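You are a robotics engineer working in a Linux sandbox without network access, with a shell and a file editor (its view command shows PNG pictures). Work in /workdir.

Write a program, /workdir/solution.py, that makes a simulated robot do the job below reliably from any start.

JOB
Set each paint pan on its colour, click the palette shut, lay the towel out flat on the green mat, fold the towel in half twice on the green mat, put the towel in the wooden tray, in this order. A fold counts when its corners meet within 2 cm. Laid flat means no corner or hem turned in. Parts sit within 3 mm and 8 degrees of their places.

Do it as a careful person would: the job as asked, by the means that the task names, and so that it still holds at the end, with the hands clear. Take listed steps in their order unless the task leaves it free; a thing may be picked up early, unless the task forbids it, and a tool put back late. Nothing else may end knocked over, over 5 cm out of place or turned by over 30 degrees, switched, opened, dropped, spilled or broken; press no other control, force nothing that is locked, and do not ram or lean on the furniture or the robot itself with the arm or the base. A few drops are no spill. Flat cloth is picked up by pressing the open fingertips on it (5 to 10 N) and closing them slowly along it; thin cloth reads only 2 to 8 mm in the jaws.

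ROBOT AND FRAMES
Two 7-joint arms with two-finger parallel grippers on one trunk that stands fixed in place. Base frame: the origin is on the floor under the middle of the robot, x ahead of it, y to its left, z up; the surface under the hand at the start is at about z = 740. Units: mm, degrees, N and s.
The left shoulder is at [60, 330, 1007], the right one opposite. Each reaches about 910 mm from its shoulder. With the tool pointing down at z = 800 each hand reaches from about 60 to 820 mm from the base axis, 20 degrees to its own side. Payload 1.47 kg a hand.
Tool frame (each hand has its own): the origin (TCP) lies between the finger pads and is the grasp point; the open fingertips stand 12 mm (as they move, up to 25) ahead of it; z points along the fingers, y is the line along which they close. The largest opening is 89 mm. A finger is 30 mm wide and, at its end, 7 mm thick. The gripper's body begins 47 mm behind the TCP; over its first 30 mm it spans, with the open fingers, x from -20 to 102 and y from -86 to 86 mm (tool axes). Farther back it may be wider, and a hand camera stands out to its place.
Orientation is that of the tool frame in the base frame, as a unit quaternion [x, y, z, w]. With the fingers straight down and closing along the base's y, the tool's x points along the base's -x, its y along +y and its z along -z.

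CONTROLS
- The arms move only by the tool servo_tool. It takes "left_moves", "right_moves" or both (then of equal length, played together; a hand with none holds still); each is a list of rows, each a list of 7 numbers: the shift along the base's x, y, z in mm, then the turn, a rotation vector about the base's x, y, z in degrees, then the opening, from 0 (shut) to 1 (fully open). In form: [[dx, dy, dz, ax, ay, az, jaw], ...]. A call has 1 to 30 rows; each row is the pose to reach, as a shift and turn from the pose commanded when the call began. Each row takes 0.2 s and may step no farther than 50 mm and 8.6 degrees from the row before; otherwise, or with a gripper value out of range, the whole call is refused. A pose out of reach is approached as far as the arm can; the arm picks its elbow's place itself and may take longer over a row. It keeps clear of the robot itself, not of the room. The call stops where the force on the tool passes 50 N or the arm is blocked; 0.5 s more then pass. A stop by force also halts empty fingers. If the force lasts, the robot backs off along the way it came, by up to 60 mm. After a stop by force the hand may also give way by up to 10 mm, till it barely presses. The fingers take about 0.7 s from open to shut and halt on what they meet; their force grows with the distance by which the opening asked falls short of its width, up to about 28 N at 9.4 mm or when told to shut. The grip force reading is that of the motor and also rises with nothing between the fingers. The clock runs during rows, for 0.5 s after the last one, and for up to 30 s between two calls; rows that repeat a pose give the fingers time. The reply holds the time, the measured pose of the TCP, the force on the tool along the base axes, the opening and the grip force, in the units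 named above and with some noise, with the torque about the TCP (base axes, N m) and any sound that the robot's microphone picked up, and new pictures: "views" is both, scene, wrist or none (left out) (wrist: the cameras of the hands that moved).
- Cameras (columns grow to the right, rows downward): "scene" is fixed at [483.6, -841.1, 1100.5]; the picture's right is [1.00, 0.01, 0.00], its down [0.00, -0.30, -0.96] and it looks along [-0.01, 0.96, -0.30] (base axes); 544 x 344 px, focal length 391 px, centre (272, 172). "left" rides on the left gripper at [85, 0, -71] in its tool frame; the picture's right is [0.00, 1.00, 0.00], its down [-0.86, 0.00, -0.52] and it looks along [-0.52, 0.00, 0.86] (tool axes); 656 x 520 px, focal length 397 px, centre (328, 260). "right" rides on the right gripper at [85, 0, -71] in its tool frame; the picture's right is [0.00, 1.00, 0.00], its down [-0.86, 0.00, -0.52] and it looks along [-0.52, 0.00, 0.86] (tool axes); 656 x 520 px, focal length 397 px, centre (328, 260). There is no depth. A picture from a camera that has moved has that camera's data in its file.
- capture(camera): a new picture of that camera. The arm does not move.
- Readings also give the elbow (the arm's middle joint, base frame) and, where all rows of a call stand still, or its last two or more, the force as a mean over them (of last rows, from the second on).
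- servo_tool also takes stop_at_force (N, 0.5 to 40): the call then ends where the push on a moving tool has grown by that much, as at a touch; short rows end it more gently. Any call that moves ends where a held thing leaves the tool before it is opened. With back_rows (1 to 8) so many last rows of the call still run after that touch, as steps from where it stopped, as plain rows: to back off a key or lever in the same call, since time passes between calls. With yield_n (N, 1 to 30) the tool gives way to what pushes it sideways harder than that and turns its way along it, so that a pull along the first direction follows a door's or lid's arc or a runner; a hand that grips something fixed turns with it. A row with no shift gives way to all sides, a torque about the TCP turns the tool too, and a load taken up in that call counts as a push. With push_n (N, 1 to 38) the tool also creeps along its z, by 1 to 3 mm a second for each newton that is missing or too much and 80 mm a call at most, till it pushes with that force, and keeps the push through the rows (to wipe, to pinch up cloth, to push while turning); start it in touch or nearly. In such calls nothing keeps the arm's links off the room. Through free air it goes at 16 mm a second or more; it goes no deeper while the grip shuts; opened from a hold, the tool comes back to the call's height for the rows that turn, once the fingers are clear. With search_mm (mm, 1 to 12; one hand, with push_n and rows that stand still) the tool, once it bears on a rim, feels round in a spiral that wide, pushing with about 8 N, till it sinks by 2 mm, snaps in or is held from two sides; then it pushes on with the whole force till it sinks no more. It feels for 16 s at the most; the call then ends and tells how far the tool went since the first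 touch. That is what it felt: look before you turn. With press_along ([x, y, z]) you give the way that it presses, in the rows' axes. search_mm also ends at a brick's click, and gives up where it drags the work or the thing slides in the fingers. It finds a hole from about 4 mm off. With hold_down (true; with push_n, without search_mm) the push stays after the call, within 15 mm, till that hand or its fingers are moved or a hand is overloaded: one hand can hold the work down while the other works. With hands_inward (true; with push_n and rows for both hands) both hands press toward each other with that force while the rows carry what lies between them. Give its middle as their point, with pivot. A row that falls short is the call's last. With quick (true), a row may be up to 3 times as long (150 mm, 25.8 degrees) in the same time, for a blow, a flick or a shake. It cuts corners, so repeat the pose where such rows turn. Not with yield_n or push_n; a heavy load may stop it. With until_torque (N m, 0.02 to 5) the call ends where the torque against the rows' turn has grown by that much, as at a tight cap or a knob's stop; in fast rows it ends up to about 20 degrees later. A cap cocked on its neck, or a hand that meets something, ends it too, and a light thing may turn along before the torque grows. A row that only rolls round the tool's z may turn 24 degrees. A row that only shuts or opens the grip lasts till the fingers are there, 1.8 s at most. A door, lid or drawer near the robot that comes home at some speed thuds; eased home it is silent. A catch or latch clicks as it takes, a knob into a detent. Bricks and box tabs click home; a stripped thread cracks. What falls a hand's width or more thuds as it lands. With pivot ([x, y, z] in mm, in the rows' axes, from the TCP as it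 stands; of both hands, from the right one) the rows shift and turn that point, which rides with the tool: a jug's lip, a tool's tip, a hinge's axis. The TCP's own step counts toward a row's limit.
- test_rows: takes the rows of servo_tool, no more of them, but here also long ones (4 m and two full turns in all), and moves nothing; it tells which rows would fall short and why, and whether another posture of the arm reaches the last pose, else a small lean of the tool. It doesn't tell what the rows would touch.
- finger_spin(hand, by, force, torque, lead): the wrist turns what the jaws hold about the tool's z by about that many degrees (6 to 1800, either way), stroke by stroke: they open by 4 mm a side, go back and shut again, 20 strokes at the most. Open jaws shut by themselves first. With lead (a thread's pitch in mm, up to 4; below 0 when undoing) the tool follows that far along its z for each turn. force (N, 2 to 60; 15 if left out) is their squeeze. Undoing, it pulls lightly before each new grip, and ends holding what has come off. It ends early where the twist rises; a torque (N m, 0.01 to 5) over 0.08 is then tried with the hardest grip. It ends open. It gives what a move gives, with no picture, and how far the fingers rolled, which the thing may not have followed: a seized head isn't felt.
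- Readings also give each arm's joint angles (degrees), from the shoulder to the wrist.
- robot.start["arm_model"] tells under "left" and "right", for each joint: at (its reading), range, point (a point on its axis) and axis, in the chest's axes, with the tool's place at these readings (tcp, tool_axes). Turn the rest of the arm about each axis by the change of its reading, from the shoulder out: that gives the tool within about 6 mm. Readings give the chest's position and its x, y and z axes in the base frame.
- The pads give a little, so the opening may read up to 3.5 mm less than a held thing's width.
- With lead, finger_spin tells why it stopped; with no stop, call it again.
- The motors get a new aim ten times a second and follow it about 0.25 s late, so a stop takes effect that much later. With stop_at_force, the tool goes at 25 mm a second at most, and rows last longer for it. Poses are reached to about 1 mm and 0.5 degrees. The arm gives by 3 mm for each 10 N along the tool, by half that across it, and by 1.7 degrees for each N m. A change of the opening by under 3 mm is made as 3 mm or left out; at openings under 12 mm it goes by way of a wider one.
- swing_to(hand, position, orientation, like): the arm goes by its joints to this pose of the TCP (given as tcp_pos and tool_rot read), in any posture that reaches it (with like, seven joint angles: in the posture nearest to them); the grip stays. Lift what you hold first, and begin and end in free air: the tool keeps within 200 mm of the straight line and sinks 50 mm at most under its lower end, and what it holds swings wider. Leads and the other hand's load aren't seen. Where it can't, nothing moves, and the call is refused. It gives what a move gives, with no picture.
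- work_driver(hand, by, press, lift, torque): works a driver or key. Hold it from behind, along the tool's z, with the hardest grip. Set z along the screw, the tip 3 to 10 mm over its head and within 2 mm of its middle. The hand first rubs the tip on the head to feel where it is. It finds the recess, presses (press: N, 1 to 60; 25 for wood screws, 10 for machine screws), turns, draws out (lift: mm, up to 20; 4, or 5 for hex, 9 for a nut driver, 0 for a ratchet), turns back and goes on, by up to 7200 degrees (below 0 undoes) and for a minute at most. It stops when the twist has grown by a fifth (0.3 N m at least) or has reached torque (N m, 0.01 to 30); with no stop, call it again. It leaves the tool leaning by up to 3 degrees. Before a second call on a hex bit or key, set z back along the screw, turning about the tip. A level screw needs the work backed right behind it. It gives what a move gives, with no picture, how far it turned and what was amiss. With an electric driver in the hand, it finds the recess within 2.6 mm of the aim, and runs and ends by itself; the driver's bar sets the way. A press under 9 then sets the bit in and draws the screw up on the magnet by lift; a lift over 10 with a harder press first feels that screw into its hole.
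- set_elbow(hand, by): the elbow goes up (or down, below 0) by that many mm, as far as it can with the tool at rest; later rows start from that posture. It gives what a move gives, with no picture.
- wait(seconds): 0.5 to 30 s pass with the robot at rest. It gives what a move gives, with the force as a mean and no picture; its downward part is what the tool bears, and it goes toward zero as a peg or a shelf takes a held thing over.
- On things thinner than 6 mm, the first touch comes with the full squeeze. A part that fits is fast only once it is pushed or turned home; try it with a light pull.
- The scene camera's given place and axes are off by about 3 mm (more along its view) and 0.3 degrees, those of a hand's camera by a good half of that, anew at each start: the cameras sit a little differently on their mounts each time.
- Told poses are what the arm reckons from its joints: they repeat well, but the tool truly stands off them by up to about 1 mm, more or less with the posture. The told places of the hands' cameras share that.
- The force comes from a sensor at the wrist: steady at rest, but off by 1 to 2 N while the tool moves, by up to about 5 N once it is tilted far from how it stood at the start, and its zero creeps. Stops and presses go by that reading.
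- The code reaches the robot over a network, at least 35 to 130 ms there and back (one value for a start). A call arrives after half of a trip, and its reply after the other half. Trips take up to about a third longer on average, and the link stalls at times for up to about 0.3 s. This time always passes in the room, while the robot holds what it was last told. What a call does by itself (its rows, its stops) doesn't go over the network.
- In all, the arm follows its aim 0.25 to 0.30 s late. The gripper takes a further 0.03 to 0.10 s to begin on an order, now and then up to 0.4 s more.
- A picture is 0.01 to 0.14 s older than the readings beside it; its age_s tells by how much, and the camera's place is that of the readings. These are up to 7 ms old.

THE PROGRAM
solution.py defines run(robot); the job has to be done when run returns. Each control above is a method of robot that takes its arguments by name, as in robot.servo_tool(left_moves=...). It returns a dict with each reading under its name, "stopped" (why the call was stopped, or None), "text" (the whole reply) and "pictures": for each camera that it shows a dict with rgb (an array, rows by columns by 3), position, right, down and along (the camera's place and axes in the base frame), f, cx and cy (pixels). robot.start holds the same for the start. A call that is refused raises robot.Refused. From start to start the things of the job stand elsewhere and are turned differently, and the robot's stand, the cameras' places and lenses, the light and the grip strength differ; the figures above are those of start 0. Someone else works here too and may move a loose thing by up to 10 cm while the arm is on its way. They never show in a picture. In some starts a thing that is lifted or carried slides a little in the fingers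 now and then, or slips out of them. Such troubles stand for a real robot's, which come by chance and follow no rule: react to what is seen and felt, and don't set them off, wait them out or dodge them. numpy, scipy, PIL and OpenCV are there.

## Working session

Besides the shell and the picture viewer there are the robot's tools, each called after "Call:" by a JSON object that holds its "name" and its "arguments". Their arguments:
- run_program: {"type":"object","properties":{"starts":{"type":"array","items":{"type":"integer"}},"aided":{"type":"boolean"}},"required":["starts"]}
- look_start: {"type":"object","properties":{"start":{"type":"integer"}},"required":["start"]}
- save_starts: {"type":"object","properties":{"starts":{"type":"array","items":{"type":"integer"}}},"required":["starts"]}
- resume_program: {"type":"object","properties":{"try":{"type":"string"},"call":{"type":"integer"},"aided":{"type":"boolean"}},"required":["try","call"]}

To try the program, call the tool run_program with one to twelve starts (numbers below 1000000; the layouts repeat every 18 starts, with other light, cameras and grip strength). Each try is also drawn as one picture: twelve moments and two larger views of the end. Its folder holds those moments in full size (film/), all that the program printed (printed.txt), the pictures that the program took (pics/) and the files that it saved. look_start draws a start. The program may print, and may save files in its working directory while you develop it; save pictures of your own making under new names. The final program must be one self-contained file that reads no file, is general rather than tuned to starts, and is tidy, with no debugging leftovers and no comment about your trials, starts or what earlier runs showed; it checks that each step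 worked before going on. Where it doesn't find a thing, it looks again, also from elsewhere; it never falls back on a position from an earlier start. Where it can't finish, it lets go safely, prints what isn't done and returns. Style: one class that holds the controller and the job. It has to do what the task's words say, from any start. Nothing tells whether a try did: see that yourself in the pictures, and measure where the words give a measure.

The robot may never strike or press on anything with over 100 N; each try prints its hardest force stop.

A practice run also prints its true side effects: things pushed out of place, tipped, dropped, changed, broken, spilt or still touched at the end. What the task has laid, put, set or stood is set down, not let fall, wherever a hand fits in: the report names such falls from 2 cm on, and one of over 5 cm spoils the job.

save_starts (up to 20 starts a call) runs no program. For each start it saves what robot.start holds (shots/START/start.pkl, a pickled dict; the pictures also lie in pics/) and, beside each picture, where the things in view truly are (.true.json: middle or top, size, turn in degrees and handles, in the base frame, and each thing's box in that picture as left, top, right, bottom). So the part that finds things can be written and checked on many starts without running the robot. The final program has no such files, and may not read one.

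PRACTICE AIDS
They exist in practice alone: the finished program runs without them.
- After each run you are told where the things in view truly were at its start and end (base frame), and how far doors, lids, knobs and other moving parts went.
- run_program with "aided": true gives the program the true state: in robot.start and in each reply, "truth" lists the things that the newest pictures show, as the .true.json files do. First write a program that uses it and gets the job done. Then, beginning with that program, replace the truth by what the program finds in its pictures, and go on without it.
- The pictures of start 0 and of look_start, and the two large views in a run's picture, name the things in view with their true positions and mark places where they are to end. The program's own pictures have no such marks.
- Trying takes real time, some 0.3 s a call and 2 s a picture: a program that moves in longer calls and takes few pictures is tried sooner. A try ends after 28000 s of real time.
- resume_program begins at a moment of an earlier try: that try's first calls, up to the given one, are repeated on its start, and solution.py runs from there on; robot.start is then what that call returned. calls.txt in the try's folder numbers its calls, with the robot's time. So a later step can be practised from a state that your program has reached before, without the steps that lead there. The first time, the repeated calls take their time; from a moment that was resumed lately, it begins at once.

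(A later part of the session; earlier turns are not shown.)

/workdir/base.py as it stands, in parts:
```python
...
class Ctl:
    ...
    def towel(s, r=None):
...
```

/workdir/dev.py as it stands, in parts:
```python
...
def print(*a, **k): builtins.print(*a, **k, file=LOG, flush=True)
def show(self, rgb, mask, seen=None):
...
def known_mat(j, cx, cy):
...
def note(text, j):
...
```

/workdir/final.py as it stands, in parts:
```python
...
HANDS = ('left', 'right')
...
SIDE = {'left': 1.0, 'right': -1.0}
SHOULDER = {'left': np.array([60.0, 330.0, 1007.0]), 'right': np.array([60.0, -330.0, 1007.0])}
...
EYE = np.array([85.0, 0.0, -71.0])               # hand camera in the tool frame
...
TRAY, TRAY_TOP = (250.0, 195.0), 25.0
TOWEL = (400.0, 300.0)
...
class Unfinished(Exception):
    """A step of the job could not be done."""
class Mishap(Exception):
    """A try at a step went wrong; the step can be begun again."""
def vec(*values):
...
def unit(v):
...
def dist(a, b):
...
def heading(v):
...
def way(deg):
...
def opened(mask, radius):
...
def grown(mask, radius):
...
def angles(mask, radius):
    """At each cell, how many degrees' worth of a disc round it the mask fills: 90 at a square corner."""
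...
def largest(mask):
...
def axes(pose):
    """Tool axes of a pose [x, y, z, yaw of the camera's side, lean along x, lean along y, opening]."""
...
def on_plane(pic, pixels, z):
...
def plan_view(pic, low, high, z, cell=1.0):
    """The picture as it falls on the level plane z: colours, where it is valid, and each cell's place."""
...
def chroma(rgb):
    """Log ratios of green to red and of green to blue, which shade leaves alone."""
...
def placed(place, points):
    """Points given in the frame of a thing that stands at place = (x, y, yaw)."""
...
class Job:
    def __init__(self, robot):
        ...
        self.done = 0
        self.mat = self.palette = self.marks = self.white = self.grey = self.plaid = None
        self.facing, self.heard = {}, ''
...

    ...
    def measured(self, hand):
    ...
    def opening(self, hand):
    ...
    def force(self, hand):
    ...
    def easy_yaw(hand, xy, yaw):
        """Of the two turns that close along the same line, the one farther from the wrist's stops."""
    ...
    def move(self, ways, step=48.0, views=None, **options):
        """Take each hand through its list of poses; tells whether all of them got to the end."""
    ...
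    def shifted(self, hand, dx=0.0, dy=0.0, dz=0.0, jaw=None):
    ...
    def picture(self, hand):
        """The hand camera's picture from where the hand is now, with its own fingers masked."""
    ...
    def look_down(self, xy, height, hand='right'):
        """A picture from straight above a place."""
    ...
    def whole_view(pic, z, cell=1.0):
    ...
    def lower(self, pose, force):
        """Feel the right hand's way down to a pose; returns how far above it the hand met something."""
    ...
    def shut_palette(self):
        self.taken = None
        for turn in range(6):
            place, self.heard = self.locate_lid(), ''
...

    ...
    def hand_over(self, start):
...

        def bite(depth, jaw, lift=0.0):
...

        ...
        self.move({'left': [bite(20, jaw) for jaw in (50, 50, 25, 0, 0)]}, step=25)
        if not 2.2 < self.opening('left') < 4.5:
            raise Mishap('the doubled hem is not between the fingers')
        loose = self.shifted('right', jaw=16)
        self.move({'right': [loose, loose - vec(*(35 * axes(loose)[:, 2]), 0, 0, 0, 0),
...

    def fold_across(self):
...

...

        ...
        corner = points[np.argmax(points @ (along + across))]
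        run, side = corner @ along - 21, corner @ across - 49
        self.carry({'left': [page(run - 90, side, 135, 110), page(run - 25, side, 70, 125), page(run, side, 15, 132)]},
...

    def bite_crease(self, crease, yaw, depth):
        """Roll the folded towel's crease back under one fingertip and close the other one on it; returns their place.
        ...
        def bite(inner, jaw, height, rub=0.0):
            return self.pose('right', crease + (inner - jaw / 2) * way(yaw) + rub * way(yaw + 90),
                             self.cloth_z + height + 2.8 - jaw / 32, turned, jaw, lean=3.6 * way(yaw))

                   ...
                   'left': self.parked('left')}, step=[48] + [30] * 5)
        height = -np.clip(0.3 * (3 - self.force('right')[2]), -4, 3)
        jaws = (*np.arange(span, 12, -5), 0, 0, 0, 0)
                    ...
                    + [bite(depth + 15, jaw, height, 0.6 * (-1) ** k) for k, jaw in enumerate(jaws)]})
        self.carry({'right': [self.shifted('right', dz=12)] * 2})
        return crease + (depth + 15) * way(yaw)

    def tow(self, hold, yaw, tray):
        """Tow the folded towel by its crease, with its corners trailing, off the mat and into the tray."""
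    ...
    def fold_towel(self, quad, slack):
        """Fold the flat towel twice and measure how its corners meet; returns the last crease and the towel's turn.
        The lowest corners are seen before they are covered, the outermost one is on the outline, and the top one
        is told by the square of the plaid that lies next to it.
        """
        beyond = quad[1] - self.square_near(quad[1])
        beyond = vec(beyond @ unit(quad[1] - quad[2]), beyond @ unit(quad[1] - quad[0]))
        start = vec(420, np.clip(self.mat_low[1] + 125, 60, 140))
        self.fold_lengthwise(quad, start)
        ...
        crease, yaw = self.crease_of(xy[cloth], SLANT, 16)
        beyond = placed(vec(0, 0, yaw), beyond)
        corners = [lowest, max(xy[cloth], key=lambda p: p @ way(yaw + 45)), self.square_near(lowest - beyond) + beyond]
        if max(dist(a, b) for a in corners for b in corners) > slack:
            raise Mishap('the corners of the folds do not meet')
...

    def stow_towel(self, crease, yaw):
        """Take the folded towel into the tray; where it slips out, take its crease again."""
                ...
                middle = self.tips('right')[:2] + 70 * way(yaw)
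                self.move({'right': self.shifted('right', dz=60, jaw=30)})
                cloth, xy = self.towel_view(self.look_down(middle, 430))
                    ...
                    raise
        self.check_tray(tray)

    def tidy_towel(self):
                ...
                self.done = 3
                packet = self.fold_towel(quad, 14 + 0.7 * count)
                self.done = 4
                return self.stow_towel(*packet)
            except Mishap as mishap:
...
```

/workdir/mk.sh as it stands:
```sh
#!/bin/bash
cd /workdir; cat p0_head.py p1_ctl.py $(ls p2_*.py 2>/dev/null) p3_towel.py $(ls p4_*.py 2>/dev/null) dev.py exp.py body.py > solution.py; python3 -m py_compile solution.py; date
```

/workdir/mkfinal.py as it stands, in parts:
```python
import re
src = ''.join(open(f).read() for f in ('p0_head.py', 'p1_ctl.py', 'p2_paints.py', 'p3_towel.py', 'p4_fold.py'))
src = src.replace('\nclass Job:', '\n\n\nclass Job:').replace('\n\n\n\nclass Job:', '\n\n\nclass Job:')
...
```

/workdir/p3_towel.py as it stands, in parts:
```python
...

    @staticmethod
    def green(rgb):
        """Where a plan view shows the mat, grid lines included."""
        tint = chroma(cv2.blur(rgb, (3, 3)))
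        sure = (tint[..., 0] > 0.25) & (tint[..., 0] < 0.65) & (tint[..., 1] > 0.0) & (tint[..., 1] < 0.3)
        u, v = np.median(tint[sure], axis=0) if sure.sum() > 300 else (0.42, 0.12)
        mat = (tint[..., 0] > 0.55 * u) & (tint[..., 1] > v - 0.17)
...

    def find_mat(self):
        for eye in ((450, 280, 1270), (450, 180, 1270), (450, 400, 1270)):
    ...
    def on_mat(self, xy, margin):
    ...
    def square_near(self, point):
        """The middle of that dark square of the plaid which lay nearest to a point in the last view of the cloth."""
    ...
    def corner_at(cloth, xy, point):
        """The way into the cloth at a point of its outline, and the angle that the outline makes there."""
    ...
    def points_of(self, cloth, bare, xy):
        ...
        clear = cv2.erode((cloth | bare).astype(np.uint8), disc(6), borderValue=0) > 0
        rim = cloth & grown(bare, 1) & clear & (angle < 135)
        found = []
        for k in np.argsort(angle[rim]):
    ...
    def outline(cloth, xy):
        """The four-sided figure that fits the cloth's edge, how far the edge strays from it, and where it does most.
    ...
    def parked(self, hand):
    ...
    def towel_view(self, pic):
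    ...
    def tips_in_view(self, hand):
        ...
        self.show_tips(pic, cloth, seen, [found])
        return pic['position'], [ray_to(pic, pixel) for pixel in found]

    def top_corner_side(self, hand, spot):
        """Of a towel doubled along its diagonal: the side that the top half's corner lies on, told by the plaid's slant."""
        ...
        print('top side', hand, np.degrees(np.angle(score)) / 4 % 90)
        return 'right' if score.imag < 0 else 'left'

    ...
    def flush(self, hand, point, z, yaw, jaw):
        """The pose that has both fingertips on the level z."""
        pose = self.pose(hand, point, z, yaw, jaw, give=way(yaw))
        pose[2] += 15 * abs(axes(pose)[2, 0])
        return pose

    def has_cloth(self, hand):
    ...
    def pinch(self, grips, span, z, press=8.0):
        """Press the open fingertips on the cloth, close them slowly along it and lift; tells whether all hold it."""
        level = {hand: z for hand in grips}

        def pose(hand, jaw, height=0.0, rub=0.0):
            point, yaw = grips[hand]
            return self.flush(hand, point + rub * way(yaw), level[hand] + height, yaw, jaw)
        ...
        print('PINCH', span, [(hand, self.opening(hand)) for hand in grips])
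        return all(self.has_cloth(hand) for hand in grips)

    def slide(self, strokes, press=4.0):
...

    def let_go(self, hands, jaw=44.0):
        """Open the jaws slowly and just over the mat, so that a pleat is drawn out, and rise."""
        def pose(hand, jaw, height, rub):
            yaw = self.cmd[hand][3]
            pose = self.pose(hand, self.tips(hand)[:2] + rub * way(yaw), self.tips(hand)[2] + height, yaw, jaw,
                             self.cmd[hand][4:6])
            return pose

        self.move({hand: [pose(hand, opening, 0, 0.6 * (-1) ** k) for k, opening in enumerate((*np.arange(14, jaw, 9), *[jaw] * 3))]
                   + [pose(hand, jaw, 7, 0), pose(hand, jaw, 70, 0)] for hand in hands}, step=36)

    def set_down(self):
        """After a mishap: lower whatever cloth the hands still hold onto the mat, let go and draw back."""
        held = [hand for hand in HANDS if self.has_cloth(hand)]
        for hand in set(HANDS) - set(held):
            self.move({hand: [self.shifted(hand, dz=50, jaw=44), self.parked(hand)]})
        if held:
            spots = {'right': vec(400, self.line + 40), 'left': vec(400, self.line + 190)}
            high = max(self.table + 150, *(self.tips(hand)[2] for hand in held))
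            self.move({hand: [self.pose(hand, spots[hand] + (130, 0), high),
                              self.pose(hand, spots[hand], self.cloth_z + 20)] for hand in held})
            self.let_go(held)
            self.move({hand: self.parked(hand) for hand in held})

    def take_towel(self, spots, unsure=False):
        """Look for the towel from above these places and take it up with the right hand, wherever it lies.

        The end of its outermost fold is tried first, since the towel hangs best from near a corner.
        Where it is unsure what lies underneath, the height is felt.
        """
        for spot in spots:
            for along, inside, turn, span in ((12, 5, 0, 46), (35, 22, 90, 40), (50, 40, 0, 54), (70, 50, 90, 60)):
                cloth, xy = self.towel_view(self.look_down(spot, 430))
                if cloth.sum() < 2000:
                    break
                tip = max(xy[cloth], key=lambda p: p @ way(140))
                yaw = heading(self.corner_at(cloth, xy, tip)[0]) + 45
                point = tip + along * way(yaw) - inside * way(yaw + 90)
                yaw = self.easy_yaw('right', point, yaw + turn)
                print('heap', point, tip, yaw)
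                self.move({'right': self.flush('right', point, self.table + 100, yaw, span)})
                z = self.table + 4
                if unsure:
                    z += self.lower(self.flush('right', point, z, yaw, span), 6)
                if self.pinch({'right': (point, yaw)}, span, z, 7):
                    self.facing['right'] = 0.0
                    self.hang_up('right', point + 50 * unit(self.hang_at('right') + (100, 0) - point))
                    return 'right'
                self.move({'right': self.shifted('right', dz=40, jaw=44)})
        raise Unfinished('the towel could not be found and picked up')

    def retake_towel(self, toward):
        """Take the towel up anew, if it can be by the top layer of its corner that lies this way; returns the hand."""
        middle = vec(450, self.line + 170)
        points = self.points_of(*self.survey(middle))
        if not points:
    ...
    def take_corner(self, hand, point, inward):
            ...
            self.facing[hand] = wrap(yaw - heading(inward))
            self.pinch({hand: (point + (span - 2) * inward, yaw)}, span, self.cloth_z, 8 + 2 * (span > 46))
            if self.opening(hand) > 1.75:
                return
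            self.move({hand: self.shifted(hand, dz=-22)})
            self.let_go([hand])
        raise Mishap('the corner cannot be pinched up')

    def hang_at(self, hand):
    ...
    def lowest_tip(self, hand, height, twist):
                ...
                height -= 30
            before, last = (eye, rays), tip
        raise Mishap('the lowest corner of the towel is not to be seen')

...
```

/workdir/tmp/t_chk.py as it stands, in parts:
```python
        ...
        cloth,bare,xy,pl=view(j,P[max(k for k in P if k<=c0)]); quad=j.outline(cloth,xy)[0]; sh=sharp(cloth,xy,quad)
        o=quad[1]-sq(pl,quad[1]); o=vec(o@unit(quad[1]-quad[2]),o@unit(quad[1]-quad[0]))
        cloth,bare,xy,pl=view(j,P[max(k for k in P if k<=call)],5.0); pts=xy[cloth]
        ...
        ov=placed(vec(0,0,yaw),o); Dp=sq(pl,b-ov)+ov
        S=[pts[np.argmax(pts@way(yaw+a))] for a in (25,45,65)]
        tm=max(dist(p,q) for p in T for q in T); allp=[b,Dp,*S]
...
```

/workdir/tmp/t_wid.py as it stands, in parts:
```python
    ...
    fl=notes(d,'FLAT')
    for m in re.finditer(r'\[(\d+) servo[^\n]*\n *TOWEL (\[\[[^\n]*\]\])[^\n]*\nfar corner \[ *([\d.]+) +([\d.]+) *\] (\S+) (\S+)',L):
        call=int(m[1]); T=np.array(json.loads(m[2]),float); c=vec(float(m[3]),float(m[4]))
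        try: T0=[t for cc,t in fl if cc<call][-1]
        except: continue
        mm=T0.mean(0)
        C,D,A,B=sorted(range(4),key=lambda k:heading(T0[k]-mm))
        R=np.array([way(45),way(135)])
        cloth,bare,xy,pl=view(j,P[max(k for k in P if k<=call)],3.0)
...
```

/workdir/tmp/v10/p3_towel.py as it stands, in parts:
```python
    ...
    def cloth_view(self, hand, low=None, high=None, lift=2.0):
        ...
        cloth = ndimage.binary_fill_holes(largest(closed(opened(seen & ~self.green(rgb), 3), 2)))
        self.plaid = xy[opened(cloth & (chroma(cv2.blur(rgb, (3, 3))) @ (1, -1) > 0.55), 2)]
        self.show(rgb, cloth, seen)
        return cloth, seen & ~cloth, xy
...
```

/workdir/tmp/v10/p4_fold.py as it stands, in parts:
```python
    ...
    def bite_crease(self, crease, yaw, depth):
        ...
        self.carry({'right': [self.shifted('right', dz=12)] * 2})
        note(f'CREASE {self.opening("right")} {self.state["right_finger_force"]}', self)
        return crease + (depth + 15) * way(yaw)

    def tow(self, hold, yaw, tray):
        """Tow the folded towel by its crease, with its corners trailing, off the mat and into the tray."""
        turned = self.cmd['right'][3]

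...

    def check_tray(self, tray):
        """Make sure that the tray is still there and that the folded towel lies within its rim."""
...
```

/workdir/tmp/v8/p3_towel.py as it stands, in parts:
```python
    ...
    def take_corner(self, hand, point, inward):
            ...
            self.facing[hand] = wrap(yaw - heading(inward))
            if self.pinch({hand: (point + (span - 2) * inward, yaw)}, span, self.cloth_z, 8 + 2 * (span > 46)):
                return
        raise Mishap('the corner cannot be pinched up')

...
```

View /workdir/tmp/m.png

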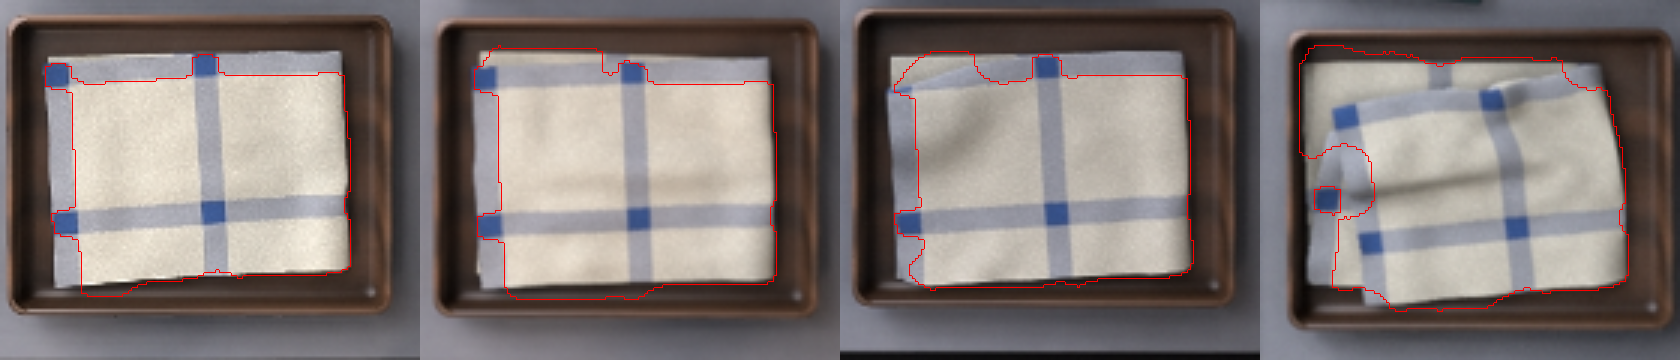

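```bash
cd /workdir && cp tmp/v10/p3_towel.py p3_towel.py && python3 - <<'E'
import sys; sys.path.insert(0,'tmp')
from ed import Ed
e=Ed('p3_towel.py')
e.sub("""        self.plaid = xy[opened(cloth & (chroma(cv2.blur(rgb, (3, 3))) @ (1, -1) > 0.55), 2)]
""","""        self.plaid = xy[cloth & self.dark_blue(rgb)]
""")
e.sub("""    def find_mat(self):""","""    @staticmethod
    def dark_blue(rgb):
        \"\"\"Where a plan view shows the squares at which the towel's stripes cross.\"\"\"
        return opened(chroma(cv2.blur(rgb, (3, 3))) @ (1, -1) > 0.47, 2)

    def find_mat(self):""")
e=Ed('p4_fold.py')
e.repl('check_tray','''
    def top_corner(self, corner, yaw):
        """Where the top layer's corner is, of those near a place, told by the square of the plaid inside it."""
        beyond = placed(vec(0, 0, yaw), self.beyond)
        return self.square_near(corner - beyond) + beyond

    def check_tray(self, tray, slack):
        """Make sure that the folded towel lies within the tray's rim, with its corners still together."""
        pic = self.look_down(tray[:2] + (60, 0), 430)
        back = vec(0, 0, -tray[2])
        cloth, wood = (placed(back, xy[mask] - tray[:2]) for mask, xy in (self.towel_view(pic), self.wood_view(pic)))
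        wood = wood[(abs(wood) < np.divide(TRAY, 2) + 25).all(1)]
        if len(cloth) < 3500 or len(wood) < 500:
            raise Mishap('the towel does not lie folded in the tray')
        low, high = np.percentile(wood, (0.5, 99.5), axis=0)
        if ((cloth < low - 3) | (cloth > high + 3)).any(1).mean() > 0.01:
            raise Mishap('the towel lies over the rim of the tray')
        rgb, _, xy = self.whole_view(pic, self.table + 12)
        inside = (abs(placed(back, xy - tray[:2]) - (low + high) / 2) < (high - low) / 2 - 5).all(-1)
        cloth = largest(opened(inside & (rgb[..., 2] > 0.55 * np.percentile(rgb[inside, 2], 70)), 3))
        self.plaid = xy[cloth & self.dark_blue(rgb)]
        self.show(rgb, cloth)
        _, yaw = self.crease_of(xy[cloth], tray[2], 35)
        outermost = max(xy[cloth], key=lambda p: p @ way(yaw + 45))
        note(f'INTRAY {np.ptp(xy[cloth] @ way(yaw)):.0f} {np.ptp(xy[cloth] @ way(yaw + 90)):.0f} {(outermost - self.top_corner(outermost, yaw)).round()}', self)
        if dist(outermost, self.top_corner(outermost, yaw)) > slack or np.ptp(xy[cloth] @ way(yaw)) > TOWEL[0] / 2 + slack:
            raise Mishap('the folds have come apart on the way')
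''')
E
python3 mkfinal.py; cat > tmp/t_chk2.py <<'E'
import sys; sys.path.insert(0,'/workdir/tmp')
from t_chk import *
for d in sorted(glob.glob(f'runs/{sys.argv[1]}_start*')):
    m=M[int(d.split('start')[1])%18]; j=job(*m); P=left_pics(d); L=open(d+'/log.txt').read()
    if 'in tray' not in L and 'INTRAY' not in L: continue
    c0,T0=notes(d,'FLAT')[-1]; mm=T0.mean(0); C,D,A,B=sorted(range(4),key=lambda k:heading(T0[k]-mm))
    T=np.array(json.loads(re.findall(r'TOWEL (\[\[.*?\]\])',L)[-1]),float)
    cloth,bare,xy,pl=view(j,P[max(k for k in P if k<=c0)]); quad=j.outline(cloth,xy)[0]
    u,v=unit(quad[1]-quad[2]),unit(quad[1]-quad[0])
    os_=[quad[1]-j.square_near(quad[1]-r*u-50*v) for r in (0,100)]
    pic=load(sorted(glob.glob(d+'/pics/*_right.png'))[-1])
    t = chroma(pic['rgb'][pic['clear']]); j.grey = np.median(t[(abs(t) < 0.2).all(1)], axis=0)
    j.look_down=lambda *a:pic; got={}
    def tc(c,yaw): got.update(c=c,yaw=yaw); return Job.top_corner(j,c,yaw)
    j.top_corner=tc
    def co(p,yaw,s): r=Job.crease_of(p,yaw,s); got['size']=(np.ptp(p@way(r[1])).round(),np.ptp(p@way(r[1]+90)).round()); return r
    j.crease_of=co
    out=[]
    for o in os_:
        j.beyond=vec(o@u,o@v); res='ok'
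        try: j.check_tray(vec(m[0]-172,m[1]-455,90),17)
        except Mishap as e: res=str(e)[:20]
        Dp=Job.top_corner(j,got['c'],got['yaw'])
        out+=['|',(Dp-T[D,:2]).round(),'est',round(dist(Dp,got['c'])),res]
    print(f'{d[5:]:13s}','true',round(max(dist(p,q) for p in T for q in T)),*out,*map(int,got['size']))
E
python3 tmp/t_chk2.py '0[89][01278]'
```

```text
1547 lines; [388, 389, 939, 1034, 1134, 1209, 1218]
082_start19   true 15 | [-3.  2.] est 2 ok | [-4.  1.] est 3 ok 200 151
082_start24   true 8 | [-1. -1.] est 3 ok | [ 4. -0.] est 2 ok 199 152
082_start32   true 8 | [-5.  4.] est 4 ok | [-9.  5.] est 8 ok 197 150
082_start35   true 14 | [-8.  1.] est 4 ok | [-5.  1.] est 1 ok 198 151
087_start36   true 8 | [ 1. -3.] est 1 ok | [ 3. -6.] est 3 ok 201 153
087_start44   true 19 | [-3.  5.] est 15 ok | [-4.  7.] est 16 ok 198 160
087_start46   true 9 | [-5.  0.] est 3 ok | [-1. -1.] est 1 ok 197 151
087_start48   true 14 | [-6.  4.] est 2 ok | [-4.  3.] est 0 ok 201 158
088_start47   true 6 | [-1. -0.] est 3 ok | [-3. -1.] est 4 ok 202 151
088_start51   true 9 | [ 2. -1.] est 4 ok | [1. 1.] est 3 ok 199 150
090_start103  true 8 | [-2.  2.] est 2 ok | [-2.  2.] est 2 ok 199 151
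090_start104  true 26 | [-21. -98.] est 94 the folds have come  | [-20.   3.] est 7 ok 205 148
090_start106  true 9 | [-3. -1.] est 2 ok | [-3. -2.] est 2 ok 200 151
090_start107  true 7 | [-5.  5.] est 7 ok | [-6.  8.] est 8 ok 198 154
090_start114  true 19 | [1. 2.] est 1 ok | [5. 2.] est 3 ok 199 155
090_start117  true 10 | [-2.  4.] est 5 ok | [-9.  5.] est 8 ok 199 151
091_start120  true 16 | [-1.  4.] est 5 ok | [0. 3.] est 5 ok 199 158
091_start122  true 31 | [-3.  6.] est 28 the folds have come  | [3. 2.] est 29 the folds have come  211 152
091_start127  true 44 | [26. 33.] est 16 ok | [6. 5.] est 33 the folds have come  212 164
091_start129  true 11 | [3. 1.] est 2 ok | [2. 1.] est 1 ok 198 153
091_start134  true 14 | [-5.  7.] est 4 ok | [-5.  6.] est 4 ok 201 153
091_start136  true 12 | [2. 1.] est 5 ok | [5. 3.] est 2 ok 197 153
```

```bash
cd /workdir && sed 's/o=quad\[1\]-sq(pl,quad\[1\]); /o=quad[1]-sq(pl,quad[1]-100*unit(quad[1]-quad[2])-50*unit(quad[1]-quad[0])); /; s/for a in (25,45,65)/for a in (45,)/' tmp/t_chk.py > tmp/t_chk3.py; sed -i 's/for a in (25,45,65)/for a in (45,)/' tmp/t_chk.py; paste <(python3 tmp/t_chk.py '0[89][0178]' | sed 's/ \[[^]]*\] \[[^]]*\]//; s/D-b.*//') <(python3 tmp/t_chk3.py '0[89][0178]' | sed 's/.*Derr/Derr/; s/D-b.*//')
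```

```text
087_start36   Derr [-1. -1.] true 21 est 28 	Derr [-3. -3.] true 21 est 27 
087_start44   Derr [3. 1.] true 29 est 47 	Derr [-0.  7.] true 29 est 48 
087_start46   Derr [-1.  2.] true 10 est 27 	Derr [-2. -1.] true 10 est 27 
087_start48   Derr [-2.  2.] true 18 est 36 	Derr [-0.  1.] true 18 est 36 
088_start47   Derr [5. 4.] true 7 est 9 	Derr [2. 6.] true 7 est 10 
088_start51   Derr [ 3. -1.] true 14 est 8 	Derr [ 4. -1.] true 14 est 9 
090_start103  Derr [10.  8.] true 72 est 25 	Derr [20.  1.] true 72 est 35 
090_start103  Derr [3. 3.] true 9 est 8 	Derr [3. 3.] true 9 est 8 
090_start104  Derr [0. 3.] true 28 est 23 	Derr [-9. 17.] true 28 est 17 
090_start106  Derr [-0.  7.] true 9 est 9 	Derr [-3.  6.] true 9 est 8 
090_start107  Derr [-0.  5.] true 6 est 6 	Derr [-2.  7.] true 6 est 8 
090_start114  Derr [1. 4.] true 20 est 9 	Derr [1. 3.] true 20 est 8 
090_start117  Derr [1. 5.] true 12 est 9 	Derr [-7. 10.] true 12 est 11 
091_start120  Derr [-0.  5.] true 18 est 12 	Derr [-3.  6.] true 18 est 14 
091_start122  Derr [-2. -0.] true 12 est 9 	Derr [ 0. -2.] true 12 est 7 
091_start127  Derr [-1. -1.] true 20 est 10 	Derr [ 2. -3.] true 20 est 8 
091_start129  Derr [3. 1.] true 15 est 10 	Derr [1. 2.] true 15 est 10 
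091_start134  Derr [-3.  4.] true 15 est 6 	Derr [-2.  4.] true 15 est 5 
091_start136  Derr [4. 2.] true 12 est 8 	Derr [6. 1.] true 12 est 8 
```

```bash
cd /workdir && sed -n '/NOTE 17[0-9] FOLDED/,/NOTE 186/p' runs/091_start127/log.txt | sed 's/q\[[^]]*\]//g' | cut -c1-200; ls runs/091_start127/v*_1[789]* runs/091_start122/v*_8*;  python3 - <<'E'
import sys; sys.path.insert(0,'/workdir/tmp')
from t_chk import *
ims=[]
for r in ('091_start127','091_start122','091_start129','091_start134'):
    d='runs/'+r; P=left_pics(d); call,T=notes(d,'FOLDED')[-1]
    ims.append(plan(P[max(k for k in P if k<=call)],placed(vec(*T[:,:2].mean(0),45),(-100,-75)),135,746,1.5))
cv2.imwrite('tmp/m.png',np.hstack(ims))
E
```

```text
NOTE 176 FOLDED [12, 9, 4, 20, 8, 12]
[177 servo t=439.7 +1.6 real 2] r 395.2 -192.7 1064.9 0 31 0 88.9 F[0.4,0.1,-0.7] g0 
    TOWEL [[539, 374, 749], [538, 371, 747], [543, 377, 743], [529, 370, 755]] 0.27 763.0 [12, 9, 4, 20, 8, 12]
tray [ 365.04000854 -198.95999146   90.        ]
[178 servo t=443.5 +3.8 real 6] l 420.1 522.5 1052.4 0 0.1 0.1 88.9 F[0.4,0.4,-0.1] g0  r 447.1 178.5 768.5 -44.3 2.7 3.1 47.6 F[-0.2,0.4,3.3] g0 
 [0.5 1.3 2.2]
[179 servo t=447.1 +3.6 real 17] r 473.5 205.4 772 -44.5 2.8 2.9 2.7 F[-0.9,-0.8,4.9] g4 
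[180 servo t=448.5 +1.4 real 7] r 473.1 205 780.7 -44.5 2.8 2.8 0 F[0.1,0.4,-0.5] g23  stopped in row 2 (right hand): the held thing left the tool; the comma
NOTE 180 MISHAP the towel slipped out [12, 9, 4, 20, 8, 12]
[181 servo t=449.4 +0.9 real 2] r 472.7 205 840.5 -44.5 2.7 2.7 30.4 F[-0.3,0.4,-1.0] g0 
[182 servo t=450.6 +1.2 real 1] r 472.6 204.9 901.1 -44.5 2.7 2.7 30.4 F[0.1,0.7,-0.3] g0 
[183 servo t=452.7 +2.1 real 3] r 482.8 251 1063.9 0.2 31.7 1 88.9 F[0.1,0.5,-0.7] g0 
    TOWEL [[547, 384, 750], [546, 381, 748], [551, 387, 743], [537, 380, 755]] 0.27 763.0 [12, 9, 4, 20, 9, 11]
packet 46.02303695678711 199.8520758762237 157.2304322501917 7633
[184 servo t=456.0 +3.3 real 6] l 420.1 522.5 1052.4 -0 0.1 0.1 88.9 F[0.3,0.2,-0.2] g0  r 457.3 192.2 767.7 -43.8 2.6 2.9 49.1 F[-0.1,0.4,2.4] g0 
[185 servo t=459.8 +3.8 real 18] r 484.9 220 771.9 -43.9 2.5 2.6 4.7 F[-1.0,0.1,4.1] g3 
[186 servo t=461.3 +1.5 real 10] r 484.9 219.6 780.8 -43.9 2.5 2.7 0.8 F[0.0,0.5,-0.5] g27 
NOTE 186 CREASE 0.8 27.4 [12, 9, 4, 20, 9, 11]
runs/091_start122/v21_83.png
runs/091_start122/v22_84.png
runs/091_start127/v71_172.png
runs/091_start127/v72_176.png
runs/091_start127/v73_177.png
runs/091_start127/v74_183.png
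runs/091_start127/v75_189.png
runs/091_start127/v76_197.png
runs/091_start127/v77_197.png
```

View /workdir/tmp/m.png

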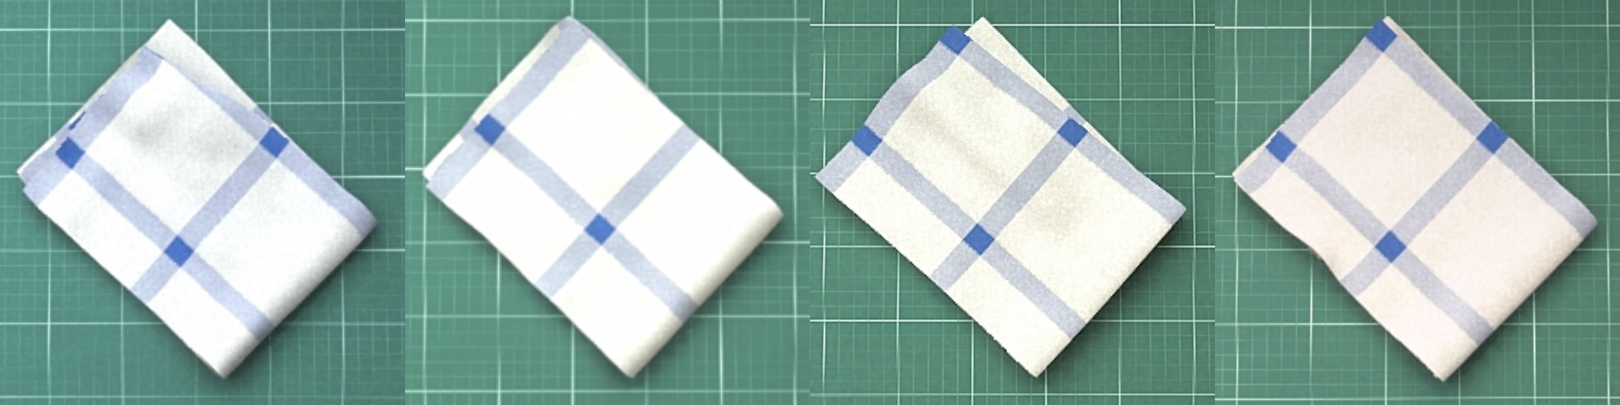

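```bash
cd /workdir && cat runs/09[01]_*/log.txt runs/08[78]_*/log.txt | grep '^PINCH' | sed "s/[][(),']//g; s/left//; s/right//" | awk '{if (NF==3) printf "%s ", $3; else two=two" "$3"/"$4} END {print ""; print two}'; python3 - <<'E'
import sys; sys.path.insert(0,'tmp')
from ed import Ed
e=Ed('p3_towel.py')
e.sub("""        rim = cloth & grown(bare, 1) & clear & (angle < 135)
""","""        rim = cloth & grown(bare, 1) & clear & (angle < np.minimum(135, 0.42 * angles(cloth | bare, 40)))
""")
e.repl('top_corner_side','''
    def top_corner_side(self, hand, middle):
        """Of a towel doubled along its diagonal: the side that the top half's corner lies on.

        It is told by the slant of the plaid next to the crease, where the top half hides the other one.
        """
        rgb, seen, xy = plan_view(self.picture(hand), middle - 150, middle + 150, self.cloth_z + 4)
        inner, aside = ~grown(self.green(rgb) | ~seen, 6) & self.on_mat(xy, 8), abs(xy[..., 1] - middle[1])
        depth = xy[inner & (aside < 40), 0].max(initial=middle[0]) - xy[..., 0]
        blue = ndimage.gaussian_filter(chroma(rgb)[..., 1], 2.0)
        slopes = (ndimage.sobel(blue, 0) + 1j * ndimage.sobel(blue, 1))[inner & (depth + 0.75 * aside < 110)]
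        score = (slopes ** 4 / (abs(slopes) ** 2 + 1e-9)).sum()
        print('top side', hand, np.degrees(np.angle(score)) / 4 % 90, abs(score) / (abs(slopes) ** 2).sum())
        return 'right' if score.imag < 0 else 'left'
''')
e.sub("""        pose[2] += 15 * abs(axes(pose)[2, 0])
        return pose
""","""        if np.linalg.norm(pose[4:6]) > 55:
            raise Mishap('the place to pinch is out of reach')
        pose[2] += 15 * abs(axes(pose)[2, 0])
        return pose
""")
e.sub('''        """Press the open fingertips on the cloth, close them slowly along it and lift; tells whether all hold it."""
''','''        """Press the open fingertips on the cloth, close them slowly along it and lift; tells whether all hold it.

        A hand that has got less than a whole pleat, or more than cloth, lets go again.
        """
''')
e.sub("""        return all(self.has_cloth(hand) for hand in grips)
""","""        poor = [hand for hand in grips if not 1.75 < self.opening(hand) < 9]
        if poor:
            self.move({hand: self.shifted(hand, dz=-22) for hand in poor})
            self.let_go(poor)
        return not poor
""")
e.repl('let_go','''
    def let_go(self, hands, jaw=44.0):
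        """Open the jaws slowly and just over the mat, so that a pleat is drawn out, and rise."""
        def pose(hand, opening, height=0.0, rub=0.0):
            tips, yaw = self.tips(hand), self.cmd[hand][3]
            return self.pose(hand, tips[:2] + rub * way(yaw), tips[2] + height, yaw, opening, self.cmd[hand][4:6])

        openings = (*np.arange(14, jaw, 9), jaw, jaw, jaw)
        self.move({hand: [pose(hand, opening, rub=0.6 * (-1) ** k) for k, opening in enumerate(openings)]
                   + [pose(hand, jaw, 7), pose(hand, jaw, 70)] for hand in hands}, step=36)
''')
e.repl('set_down','''
    def set_down(self):
        """After a mishap: if a hand still holds the towel, lower it onto the mat; let go and draw back."""
        holder = next((hand for hand in HANDS if self.has_cloth(hand)), None)
        for hand in HANDS:
            if hand != holder:
                loose = self.shifted(hand, jaw=44)
                self.move({hand: [loose, loose - vec(*(45 * axes(loose)[:, 2]), 0, 0, 0, 0)]})
                self.move({hand: [self.shifted(hand, dz=max(self.table + 90 - self.tips(hand)[2], 0)), self.parked(hand)]})
        if holder:
            spot = vec(420, self.line + 130 + 50 * SIDE[holder])
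            self.move({holder: [self.shifted(holder, dz=max(self.table + 90 - self.tips(holder)[2], 0)),
                                self.pose(holder, spot + (130, 0), max(self.table + 150, self.tips(holder)[2])),
                                self.pose(holder, spot, self.cloth_z + 20)]})
            self.let_go([holder])
            self.move({holder: self.parked(holder)})
''')
e.repl('take_towel','''
    def take_towel(self, spots, unsure=False):
        """Look for the towel from above these places and take it up with the right hand, wherever it lies.

        The end of its outermost fold is tried first, since the towel hangs best from near a corner. Where it is
        unsure what lies under and round it, the fingers keep well inside, and the height is felt.
        """
        grips = ((12, 5, 0, 46), (35, 22, 90, 40), (50, 40, 0, 54), (70, 50, 90, 60), (95, 60, 0, 60))
        for spot in spots:
            for along, inside, turn, span in grips[2 * unsure:]:
                cloth, xy = self.towel_view(self.look_down(spot, 430))
                if cloth.sum() < 2000:
                    break
                tip = max(xy[cloth], key=lambda p: p @ way(140))
                yaw = heading(self.corner_at(cloth, xy, tip)[0]) + 45
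                point = tip + along * way(yaw) - inside * way(yaw + 90)
                yaw, out = self.easy_yaw('right', point, yaw + turn), heading(point - SHOULDER['right'][:2])
                if np.linalg.norm(self.pose('right', point, self.table + 100, yaw, give=way(yaw))[4:6]) > 35:
                    yaw = np.clip(yaw, out - 35, out + 35)
                print('heap', point, tip, yaw)
                self.move({'right': self.flush('right', point, self.table + 100, yaw, span)})
                z = self.table + 4
                if unsure:
                    self.move({'right': self.flush('right', point, self.table + 50, yaw, span)})
                    z += self.lower(self.flush('right', point, z, yaw, span), 6)
                if z < self.table + TRAY_TOP - 4 and self.pinch({'right': (point, yaw)}, span, z, 7):
                    self.facing['right'] = 0.0
                    self.hang_up('right', point + 50 * unit(self.hang_at('right') + (100, 0) - point))
                    return 'right'
        raise Unfinished('the towel could not be found and picked up')
''')
e.sub("middle = vec(450, self.line + 170)\n        points","middle = vec(490, self.line + 170)\n        points")
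e.sub("""            self.pinch({hand: (point + (span - 2) * inward, yaw)}, span, self.cloth_z, 8 + 2 * (span > 46))
            if self.opening(hand) > 1.75:
                return
            self.move({hand: self.shifted(hand, dz=-22)})
            self.let_go([hand])
""","""            if self.pinch({hand: (point + (span - 2) * inward, yaw)}, span, self.cloth_z, 8 + 2 * (span > 46)):
                return
""")
e.sub("""            before, last = (eye, rays), tip
""","""            if height < 200:
                break
            before, last = (eye, rays), tip
""")
e=Ed('p4_fold.py')
e.sub("""        if not 2.2 < self.opening('left') < 4.5:
""","""        if not 2.2 < self.opening('left') < 4.5:
            self.move({'left': [bite(20, 50), bite(20, 50), bite(-55, 50, 15)]}, step=25)
""")
e.sub("corner @ along - 21, corner @ across - 49","corner @ along - 19.5, corner @ across - 50.5")
e.sub("""        beyond = quad[1] - self.square_near(quad[1])
        beyond = vec(beyond @ unit(quad[1] - quad[2]), beyond @ unit(quad[1] - quad[0]))
""","""        hems = np.array([unit(quad[1] - quad[2]), unit(quad[1] - quad[0])])
        self.beyond = hems @ (quad[1] - self.square_near(quad[1] - (100, 50) @ hems))
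""")
e.sub("""        beyond = placed(vec(0, 0, yaw), beyond)
        corners = [lowest, max(xy[cloth], key=lambda p: p @ way(yaw + 45)), self.square_near(lowest - beyond) + beyond]
""","""        corners = [lowest, max(xy[cloth], key=lambda p: p @ way(yaw + 45)), self.top_corner(lowest, yaw)]
""")
e.sub("is told by the square of the plaid that lies next to it.","is told by a square of the plaid, whose place was noted on the flat towel.")
e.sub("def bite_crease(self, crease, yaw, depth):","def bite_crease(self, crease, yaw, depth, lean=3.6, press=3, low=2.8):")
e.sub("self.cloth_z + height + 2.8 - jaw / 32, turned, jaw, lean=3.6 * way(yaw))","self.cloth_z + height + low - jaw * np.radians(lean) / 2, turned, jaw, lean=lean * way(yaw))")
e.sub("0.3 * (3 - self.force('right')[2])","0.3 * (press - self.force('right')[2])")
e.sub("""        self.carry({'right': [self.shifted('right', dz=12)] * 2})
        note(f'CREASE {self.opening("right")} {self.state["right_finger_force"]}', self)
        return crease + (depth + 15) * way(yaw)
""","""        note(f'CREASE {self.opening("right")} {self.state["right_finger_force"]}', self)
        if self.opening('right') < 3.9 or self.state['right_finger_force'] < 15:
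            raise Mishap('the crease is not firmly in the jaws')
        self.carry({'right': [self.shifted('right', dz=12)] * 2})
        return crease + (depth + 15) * way(yaw)
""")
e.sub("def stow_towel(self, crease, yaw):","def stow_towel(self, crease, yaw, slack):")
e.sub("self.move({'right': self.shifted('right', dz=60, jaw=30)})","self.move({'right': [self.shifted('right', dz=dz, jaw=24) for dz in (3, 6, 70)]})")
e.sub("""                    raise
        self.check_tray(tray)""","""                    raise
        self.check_tray(tray, slack)""")
e.sub("""                packet = self.fold_towel(quad, 14 + 0.7 * count)
""","""                slack = 14 + 0.6 * count
                crease, yaw = self.fold_towel(quad, slack)
""")
e.sub("return self.stow_towel(*packet)","return self.stow_towel(crease, yaw, slack + 3)")
e=Ed('p1_ctl.py')
e.sub("self.grey = self.plaid = None","self.grey = self.plaid = self.beyond = None")
E
sed -i 's/range(6)/range(8)/' mkfinal.py; python3 mkfinal.py; cat > tmp/t_top.py <<'E'
import sys; sys.path.insert(0,'/workdir/tmp')
from t_chk import *
import re, final as F
src=open('/workdir/final.py').read().replace("return 'right' if score.imag < 0 else 'left'","return np.degrees(np.angle(score)) / 4 % 90, abs(score) / (abs(slopes) ** 2).sum()")
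N={}; exec(src,N)
for d in sorted(glob.glob(f'runs/{sys.argv[1]}_start*')):
    m=M[int(d.split('start')[1])%18]; j=job(*m); L=open(d+'/log.txt').read()
    out=[]
    for mm in re.finditer(r'\[(\d+) servo[^\n]*?\] ([lr]) ((?:\S+ ){7})[^\n]*\n[^\n]*TOWEL[^\n]*\ntop side (\w+) (\S+)',L):
        hand=mm[4]; q=vec(*map(float,mm[3].split())); eye=q[:3]+axes(q)@EYE
        fs=[f for f in sorted(glob.glob(d+f'/pics/*_{hand}.json')) if dist(json.load(open(f))['position'],eye)<4 and int(f.split('/')[-1][:3])>=int(mm[1])]
        if not fs: continue
        pic=load(fs[0].replace('.json','.png')); j.picture=lambda h:pic
        middle=on_plane(pic,[pic['cx'],pic['cy']-pic['f']*np.tan(np.radians(10))],742)
        a,c=N['Job'].top_corner_side(j,hand,middle)
        old=float(mm[5]); out.append(f"{mm[1]}:{old:.0f}>{a:.0f}({c:.1f})"+('!!' if (old<45)!=(a<45) else ''))
    print(d[5:],*out)
E
python3 tmp/t_top.py '0[89][0178]'
```

```text
2.3 1.9 2.7 2.3 2.3 2.0 2.3 1.3 2.3 2.0 1.7 2.3 10.8 2.4 2.5 0.0 2.5 2.9 2.1 2.9 2.1 2.7 3.3 0.0 0.8 0.0 0.0 2.4 2.8 3.2 1.2 2.8 2.7 3.1 2.3 2.3 1.7 2.1 11.6 2.4 3.2 2.4 3.2 2.4 4.4 2.4 2.2 1.9 2.3 2.3 3.8 2.6 2.8 2.1 2.5 1.4 4.0 2.5 2.9 2.5 2.3 2.3 2.4 2.0 
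 2.7/2.3 2.7/2.7 2.3/3.3 2.9/2.9 2.6/2.6 2.8/2.8 2.5/2.8 2.5/2.5 3.2/2.5 2.4/2.4 2.7/2.7 2.7/2.7 2.8/2.8 2.4/2.4 3.0/3.0 2.3/2.3 3.2/2.9 2.3/2.8 2.8/2.8 2.7/2.7
1567 lines; [388, 389, 939, 1149, 1226, 1235]
080_start11
081_start11
087_start36 115:57>56(0.5) 134:60>61(0.5)
087_start44 125:56>56(0.3) 147:57>58(0.4)
087_start46 134:76>42(0.3)!! 154:37>38(0.5) 171:35>35(0.5)
087_start48 117:60>57(0.3) 133:56>59(0.4)
088_start45 157:46>47(0.5) 177:56>56(0.5) 210:42>26(0.2) 227:32>26(0.2) 280:39>35(0.5) 299:35>35(0.5)
088_start47 117:59>58(0.4) 136:57>58(0.5)
088_start49
088_start51 110:35>37(0.3) 150:26>24(0.4)
090_start103 116:48>49(0.5) 136:53>49(0.5) 193:52>55(0.5) 214:39>39(0.4) 235:40>36(0.3)
090_start104 112:60>57(0.4) 130:56>58(0.4)
090_start106 113:57>58(0.2) 138:52>56(0.4)
090_start107 118:46>50(0.4)
090_start114 109:37>39(0.3) 128:34>31(0.4)
090_start117 119:55>53(0.4) 135:56>56(0.4)
091_start120 25:60>56(0.3) 44:59>59(0.3) 96:60>61(0.4) 112:54>63(0.4)
091_start122 26:39>39(0.3) 46:29>27(0.4)
091_start125 84:56>25(0.3)!! 99:54>25(0.3)!! 135:28>27(0.3) 158:34>27(0.3)
091_start127 28:51>51(0.4) 49:90>90(0.5) 65:32>31(0.4) 121:32>29(0.3) 137:38>29(0.3)
091_start129 27:59>55(0.3) 46:59>60(0.5)
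091_start131 26:38>86(0.4)!! 44:40>54(0.4)!! 82:55>56(0.4) 101:49>54(0.2)
091_start134 26:59>57(0.4)
091_start136 28:66>54(0.3) 45:41>40(0.4) 61:36>36(0.5)
```

```bash
cd /workdir && grep -B5 -A7 'PINCH.*\(10.8\|11.6\)' runs/09[01]_*/log.txt runs/08[78]_*/log.txt | sed 's/q\[[^]]*\]//g; s/runs.//; s/log.txt//' | grep -v TOWEL | cut -c1-170
cat > body.py <<'E'
ATTEMPTS = 3
def run(robot):
    j = Job(robot); known_mat(j, 540, 155); j.grey = vec(-0.02, -0.04); j.beyond = vec(105, 58)
    j.cmd['right'] = j.measured('right'); j.cmd['right'][2] = 770.1; j.cmd['right'][6] = 0
    yaw = j.cmd['right'][3] + 90
    for lean, press, low in VARIANTS:
        middle = j.tips('right')[:2] + 70 * way(yaw)
        j.move({'right': [j.shifted('right', dz=dz, jaw=24) for dz in (3, 6, 70)]})
        cloth, xy = j.towel_view(j.look_down(middle, 430))
        crease, yaw = j.crease_of(xy[cloth], yaw, 35)
        try: hold = j.bite_crease(crease, yaw, 18, lean, press, low)
        except Mishap as m: note(f'{m}', j); continue
        j.tow(hold, yaw, vec(369, -300, 90))
        try: j.check_tray(vec(369, -300, 90), 17)
        except Mishap as m: note(f'{m}', j)
        break
    note('end', j)
VARIANTS = [(8, 4, 2.8), (8, 6, 1.5)]
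E
./mk.sh
```

```text
090_start114/- [-0.1  0.  -2.7]
090_start114/-[93 servo t=152.0 +2.0 real 5] r 753 -104.3 768.4 -10.7 5.1 -1.1 46 F[0.1,0.2,0.0] g0 
090_start114/-[94 servo t=154.2 +2.2 real 7] r 752.9 -104.3 768.1 -10.8 5.2 -0.6 10.8 F[-1.2,0.3,3.5] g27 
090_start114/-[95 servo t=155.0 +0.8 real 3] r 751.5 -105 792.7 -10.8 5 -0.8 10.8 F[0.1,0.1,-1.2] g28 
090_start114/- [-0.3 -0.7 -3.3]
090_start114/:PINCH 46 [('right', 10.8)]
090_start114/-[96 servo t=157.8 +2.8 real 13] l 507.5 530.2 1014.4 89.9 -0.1 -0.1 88.8 F[-0.2,-0.2,-0.2] g0  r 734.5 -59.1 956.1 -10.6 10.2 4.1 11.2 F[0.1,0.0,-0.6] g28 
090_start114/-[97 servo t=161.2 +3.4 real 12] r 536.5 238.2 1124.3 50.3 39.2 46.9 12 F[0.1,0.1,0.4] g28 
090_start114/-[98 servo t=164.6 +3.4 real 10] l 523.1 425.1 877.6 104.3 10.2 -38.6 88.8 F[-0.0,1.2,-0.0] g0  r 536.5 238.3 1213.9 50.3 39.2 46.9 12 F[0.3,0.2,0.0] g28 
090_start114/-[99 servo t=165.7 +1.1 real 6] l 523.1 425.1 877.5 104.3 10 -38.6 88.8 F[-0.1,1.2,0.1] g0  r 536.5 238.3 1213.9 50.3 39.2 46.9 12 F[0.3,0.2,-0.0] g28 
090_start114/-stereo 460.0 []
090_start114/-[100 servo t=167.4 +1.7 real 6] l 407.8 372.1 876.7 124.6 22.8 -32.8 88.8 F[-0.4,0.8,-0.3] g0  r 536.2 238.4 1214 50.3 39 47 12 F[0.3,0.1,0.1] g28 
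--
091_start131/- [0.7 0.9 3.8]
091_start131/-[8 servo t=19.7 +2.0 real 6] r 691.8 -7.3 767.7 -15.9 1 -0.3 45.6 F[0.0,0.2,-0.2] g0 
091_start131/-[9 servo t=21.9 +2.2 real 12] r 692.1 -7.5 767.2 -16.1 0 0.3 11.6 F[1.0,0.2,3.7] g28 
091_start131/- [ 0.2 -0.3  2.5]
091_start131/-[10 servo t=22.9 +1.0 real 4] r 691.9 -7.8 794.4 -16 0 0.3 11.6 F[0.0,0.2,0.9] g28 
091_start131/:PINCH 46 [('right', 11.6)]
091_start131/-[11 servo t=26.5 +3.6 real 21] l 454.7 589.6 1013.4 89.8 0.1 -0.2 88.7 F[-0.3,0.1,-0.3] g0  r 673 37.9 955.3 -15.9 6.8 4.3 11.6 F[0.3,-0.1,-0.3] g28 
091_start131/-[12 servo t=30.3 +3.8 real 20] r 483.4 297.5 1122 56 35.5 53.3 11.2 F[2.3,0.6,-0.6] g26 
091_start131/-[13 servo t=34.5 +4.2 real 15] l 449.7 481.2 877.3 110.8 14 -37.4 88.7 F[0.3,-0.2,-0.3] g0  r 483 297.7 1212.5 56 35.5 53.3 11.2 F[2.6,0.5,-0.8] g27 
091_start131/-[14 servo t=35.7 +1.2 real 8] l 449.7 481.2 877.3 110.8 14 -37.4 88.7 F[0.4,-0.2,-0.2] g0  r 483 297.7 1212.5 56 35.5 53.3 11.2 F[2.6,0.5,-0.8] g26 
091_start131/-stereo 460.0 []
091_start131/-[15 servo t=37.5 +1.8 real 9] l 340.7 416.3 876.6 130.8 26.4 -30.3 88.7 F[-0.7,0.2,-0.1] g0  r 483.8 297.6 1182.8 55.9 35.6 53.2 11.2 F[2.7,0.3,-0.8] g26 
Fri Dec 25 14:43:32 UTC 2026
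```

Call:
{"name": "resume_program", "arguments": {"try": "091_start122", "call": 86, "aided": true}}

```text
start 122: the program ran to its end; ended at 256 s after 10 calls; force stops 0; side effects: none; picture: runs/093_start122/film.png
truly, at the start (base frame, mm): pocket palette middle [518.0, -254.0, 745.0], turned -90.0 degrees; paint pan middle [538.0, -436.0, 747.0], turned -94.0 degrees; paint pan middle [679.0, -160.0, 747.0], turned -93.0 degrees; paint pan middle [651.0, -273.0, 747.0], turned 43.0 degrees; paint pan middle [595.0, -305.0, 747.0], turned -64.0 degrees; paint pan middle [597.0, -244.0, 747.0], turned -77.0 degrees; paint pan middle [629.0, -179.0, 747.0], turned -51.0 degrees; paint pan middle [640.0, -360.0, 747.0], turned 148.0 degrees; palette lid middle [676.0, -438.0, 750.0], turned -176.0 degrees; towel middle [804.0, -269.0, 758.0], its own corners [[811.0, -218.0, 754.0], [871.0, -366.0, 741.0], [807.0, -297.0, 772.0], [712.0, -158.0, 741.0]], 26% lying open; green mat top [540.0, 155.0, 742.0], turned 90.0 degrees; cloth tray top [368.0, -300.0, 745.0], turned -90.0 degrees; wooden tray middle [368.0, -300.0, 752.0], turned -90.0 degrees
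truly, at the end (base frame, mm): pocket palette middle [518.0, -254.0, 745.0], turned -90.0 degrees; paint pan middle [538.0, -436.0, 747.0], turned -94.0 degrees; paint pan middle [674.0, -154.0, 747.0], turned -90.0 degrees; paint pan middle [651.0, -273.0, 747.0], turned 43.0 degrees; paint pan middle [595.0, -305.0, 747.0], turned -64.0 degrees; paint pan middle [597.0, -244.0, 747.0], turned -77.0 degrees; paint pan middle [629.0, -179.0, 747.0], turned -51.0 degrees; paint pan middle [640.0, -360.0, 747.0], turned 148.0 degrees; palette lid middle [676.0, -438.0, 750.0], turned -176.0 degrees; towel middle [369.0, -303.0, 749.0], its own corners [[303.0, -225.0, 751.0], [302.0, -192.0, 746.0], [306.0, -192.0, 748.0], [308.0, -220.0, 750.0]], 28% lying open; green mat top [540.0, 155.0, 742.0], turned 90.0 degrees; cloth tray top [368.0, -300.0, 745.0], turned -90.0 degrees; wooden tray middle [368.0, -300.0, 752.0], turned -90.0 degrees; fabric stamp middle [292.0, 515.0, 766.0], turned -76.0 degrees; stamp holder middle [375.0, 615.0, 750.0], turned -90.0 degrees; fabric stamp middle [292.0, 580.0, 766.0], turned -83.0 degrees
5 CREASE 3.9 27.1 [6, 3, 11, 8, 12, 8]
10 INTRAY 213 152 [ 4. 34.] [7, 4, 33, 28, 33, 29]
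10 the folds have come apart on the way [7, 4, 33, 28, 33, 29]
10 end [7, 4, 33, 28, 33, 29]
```

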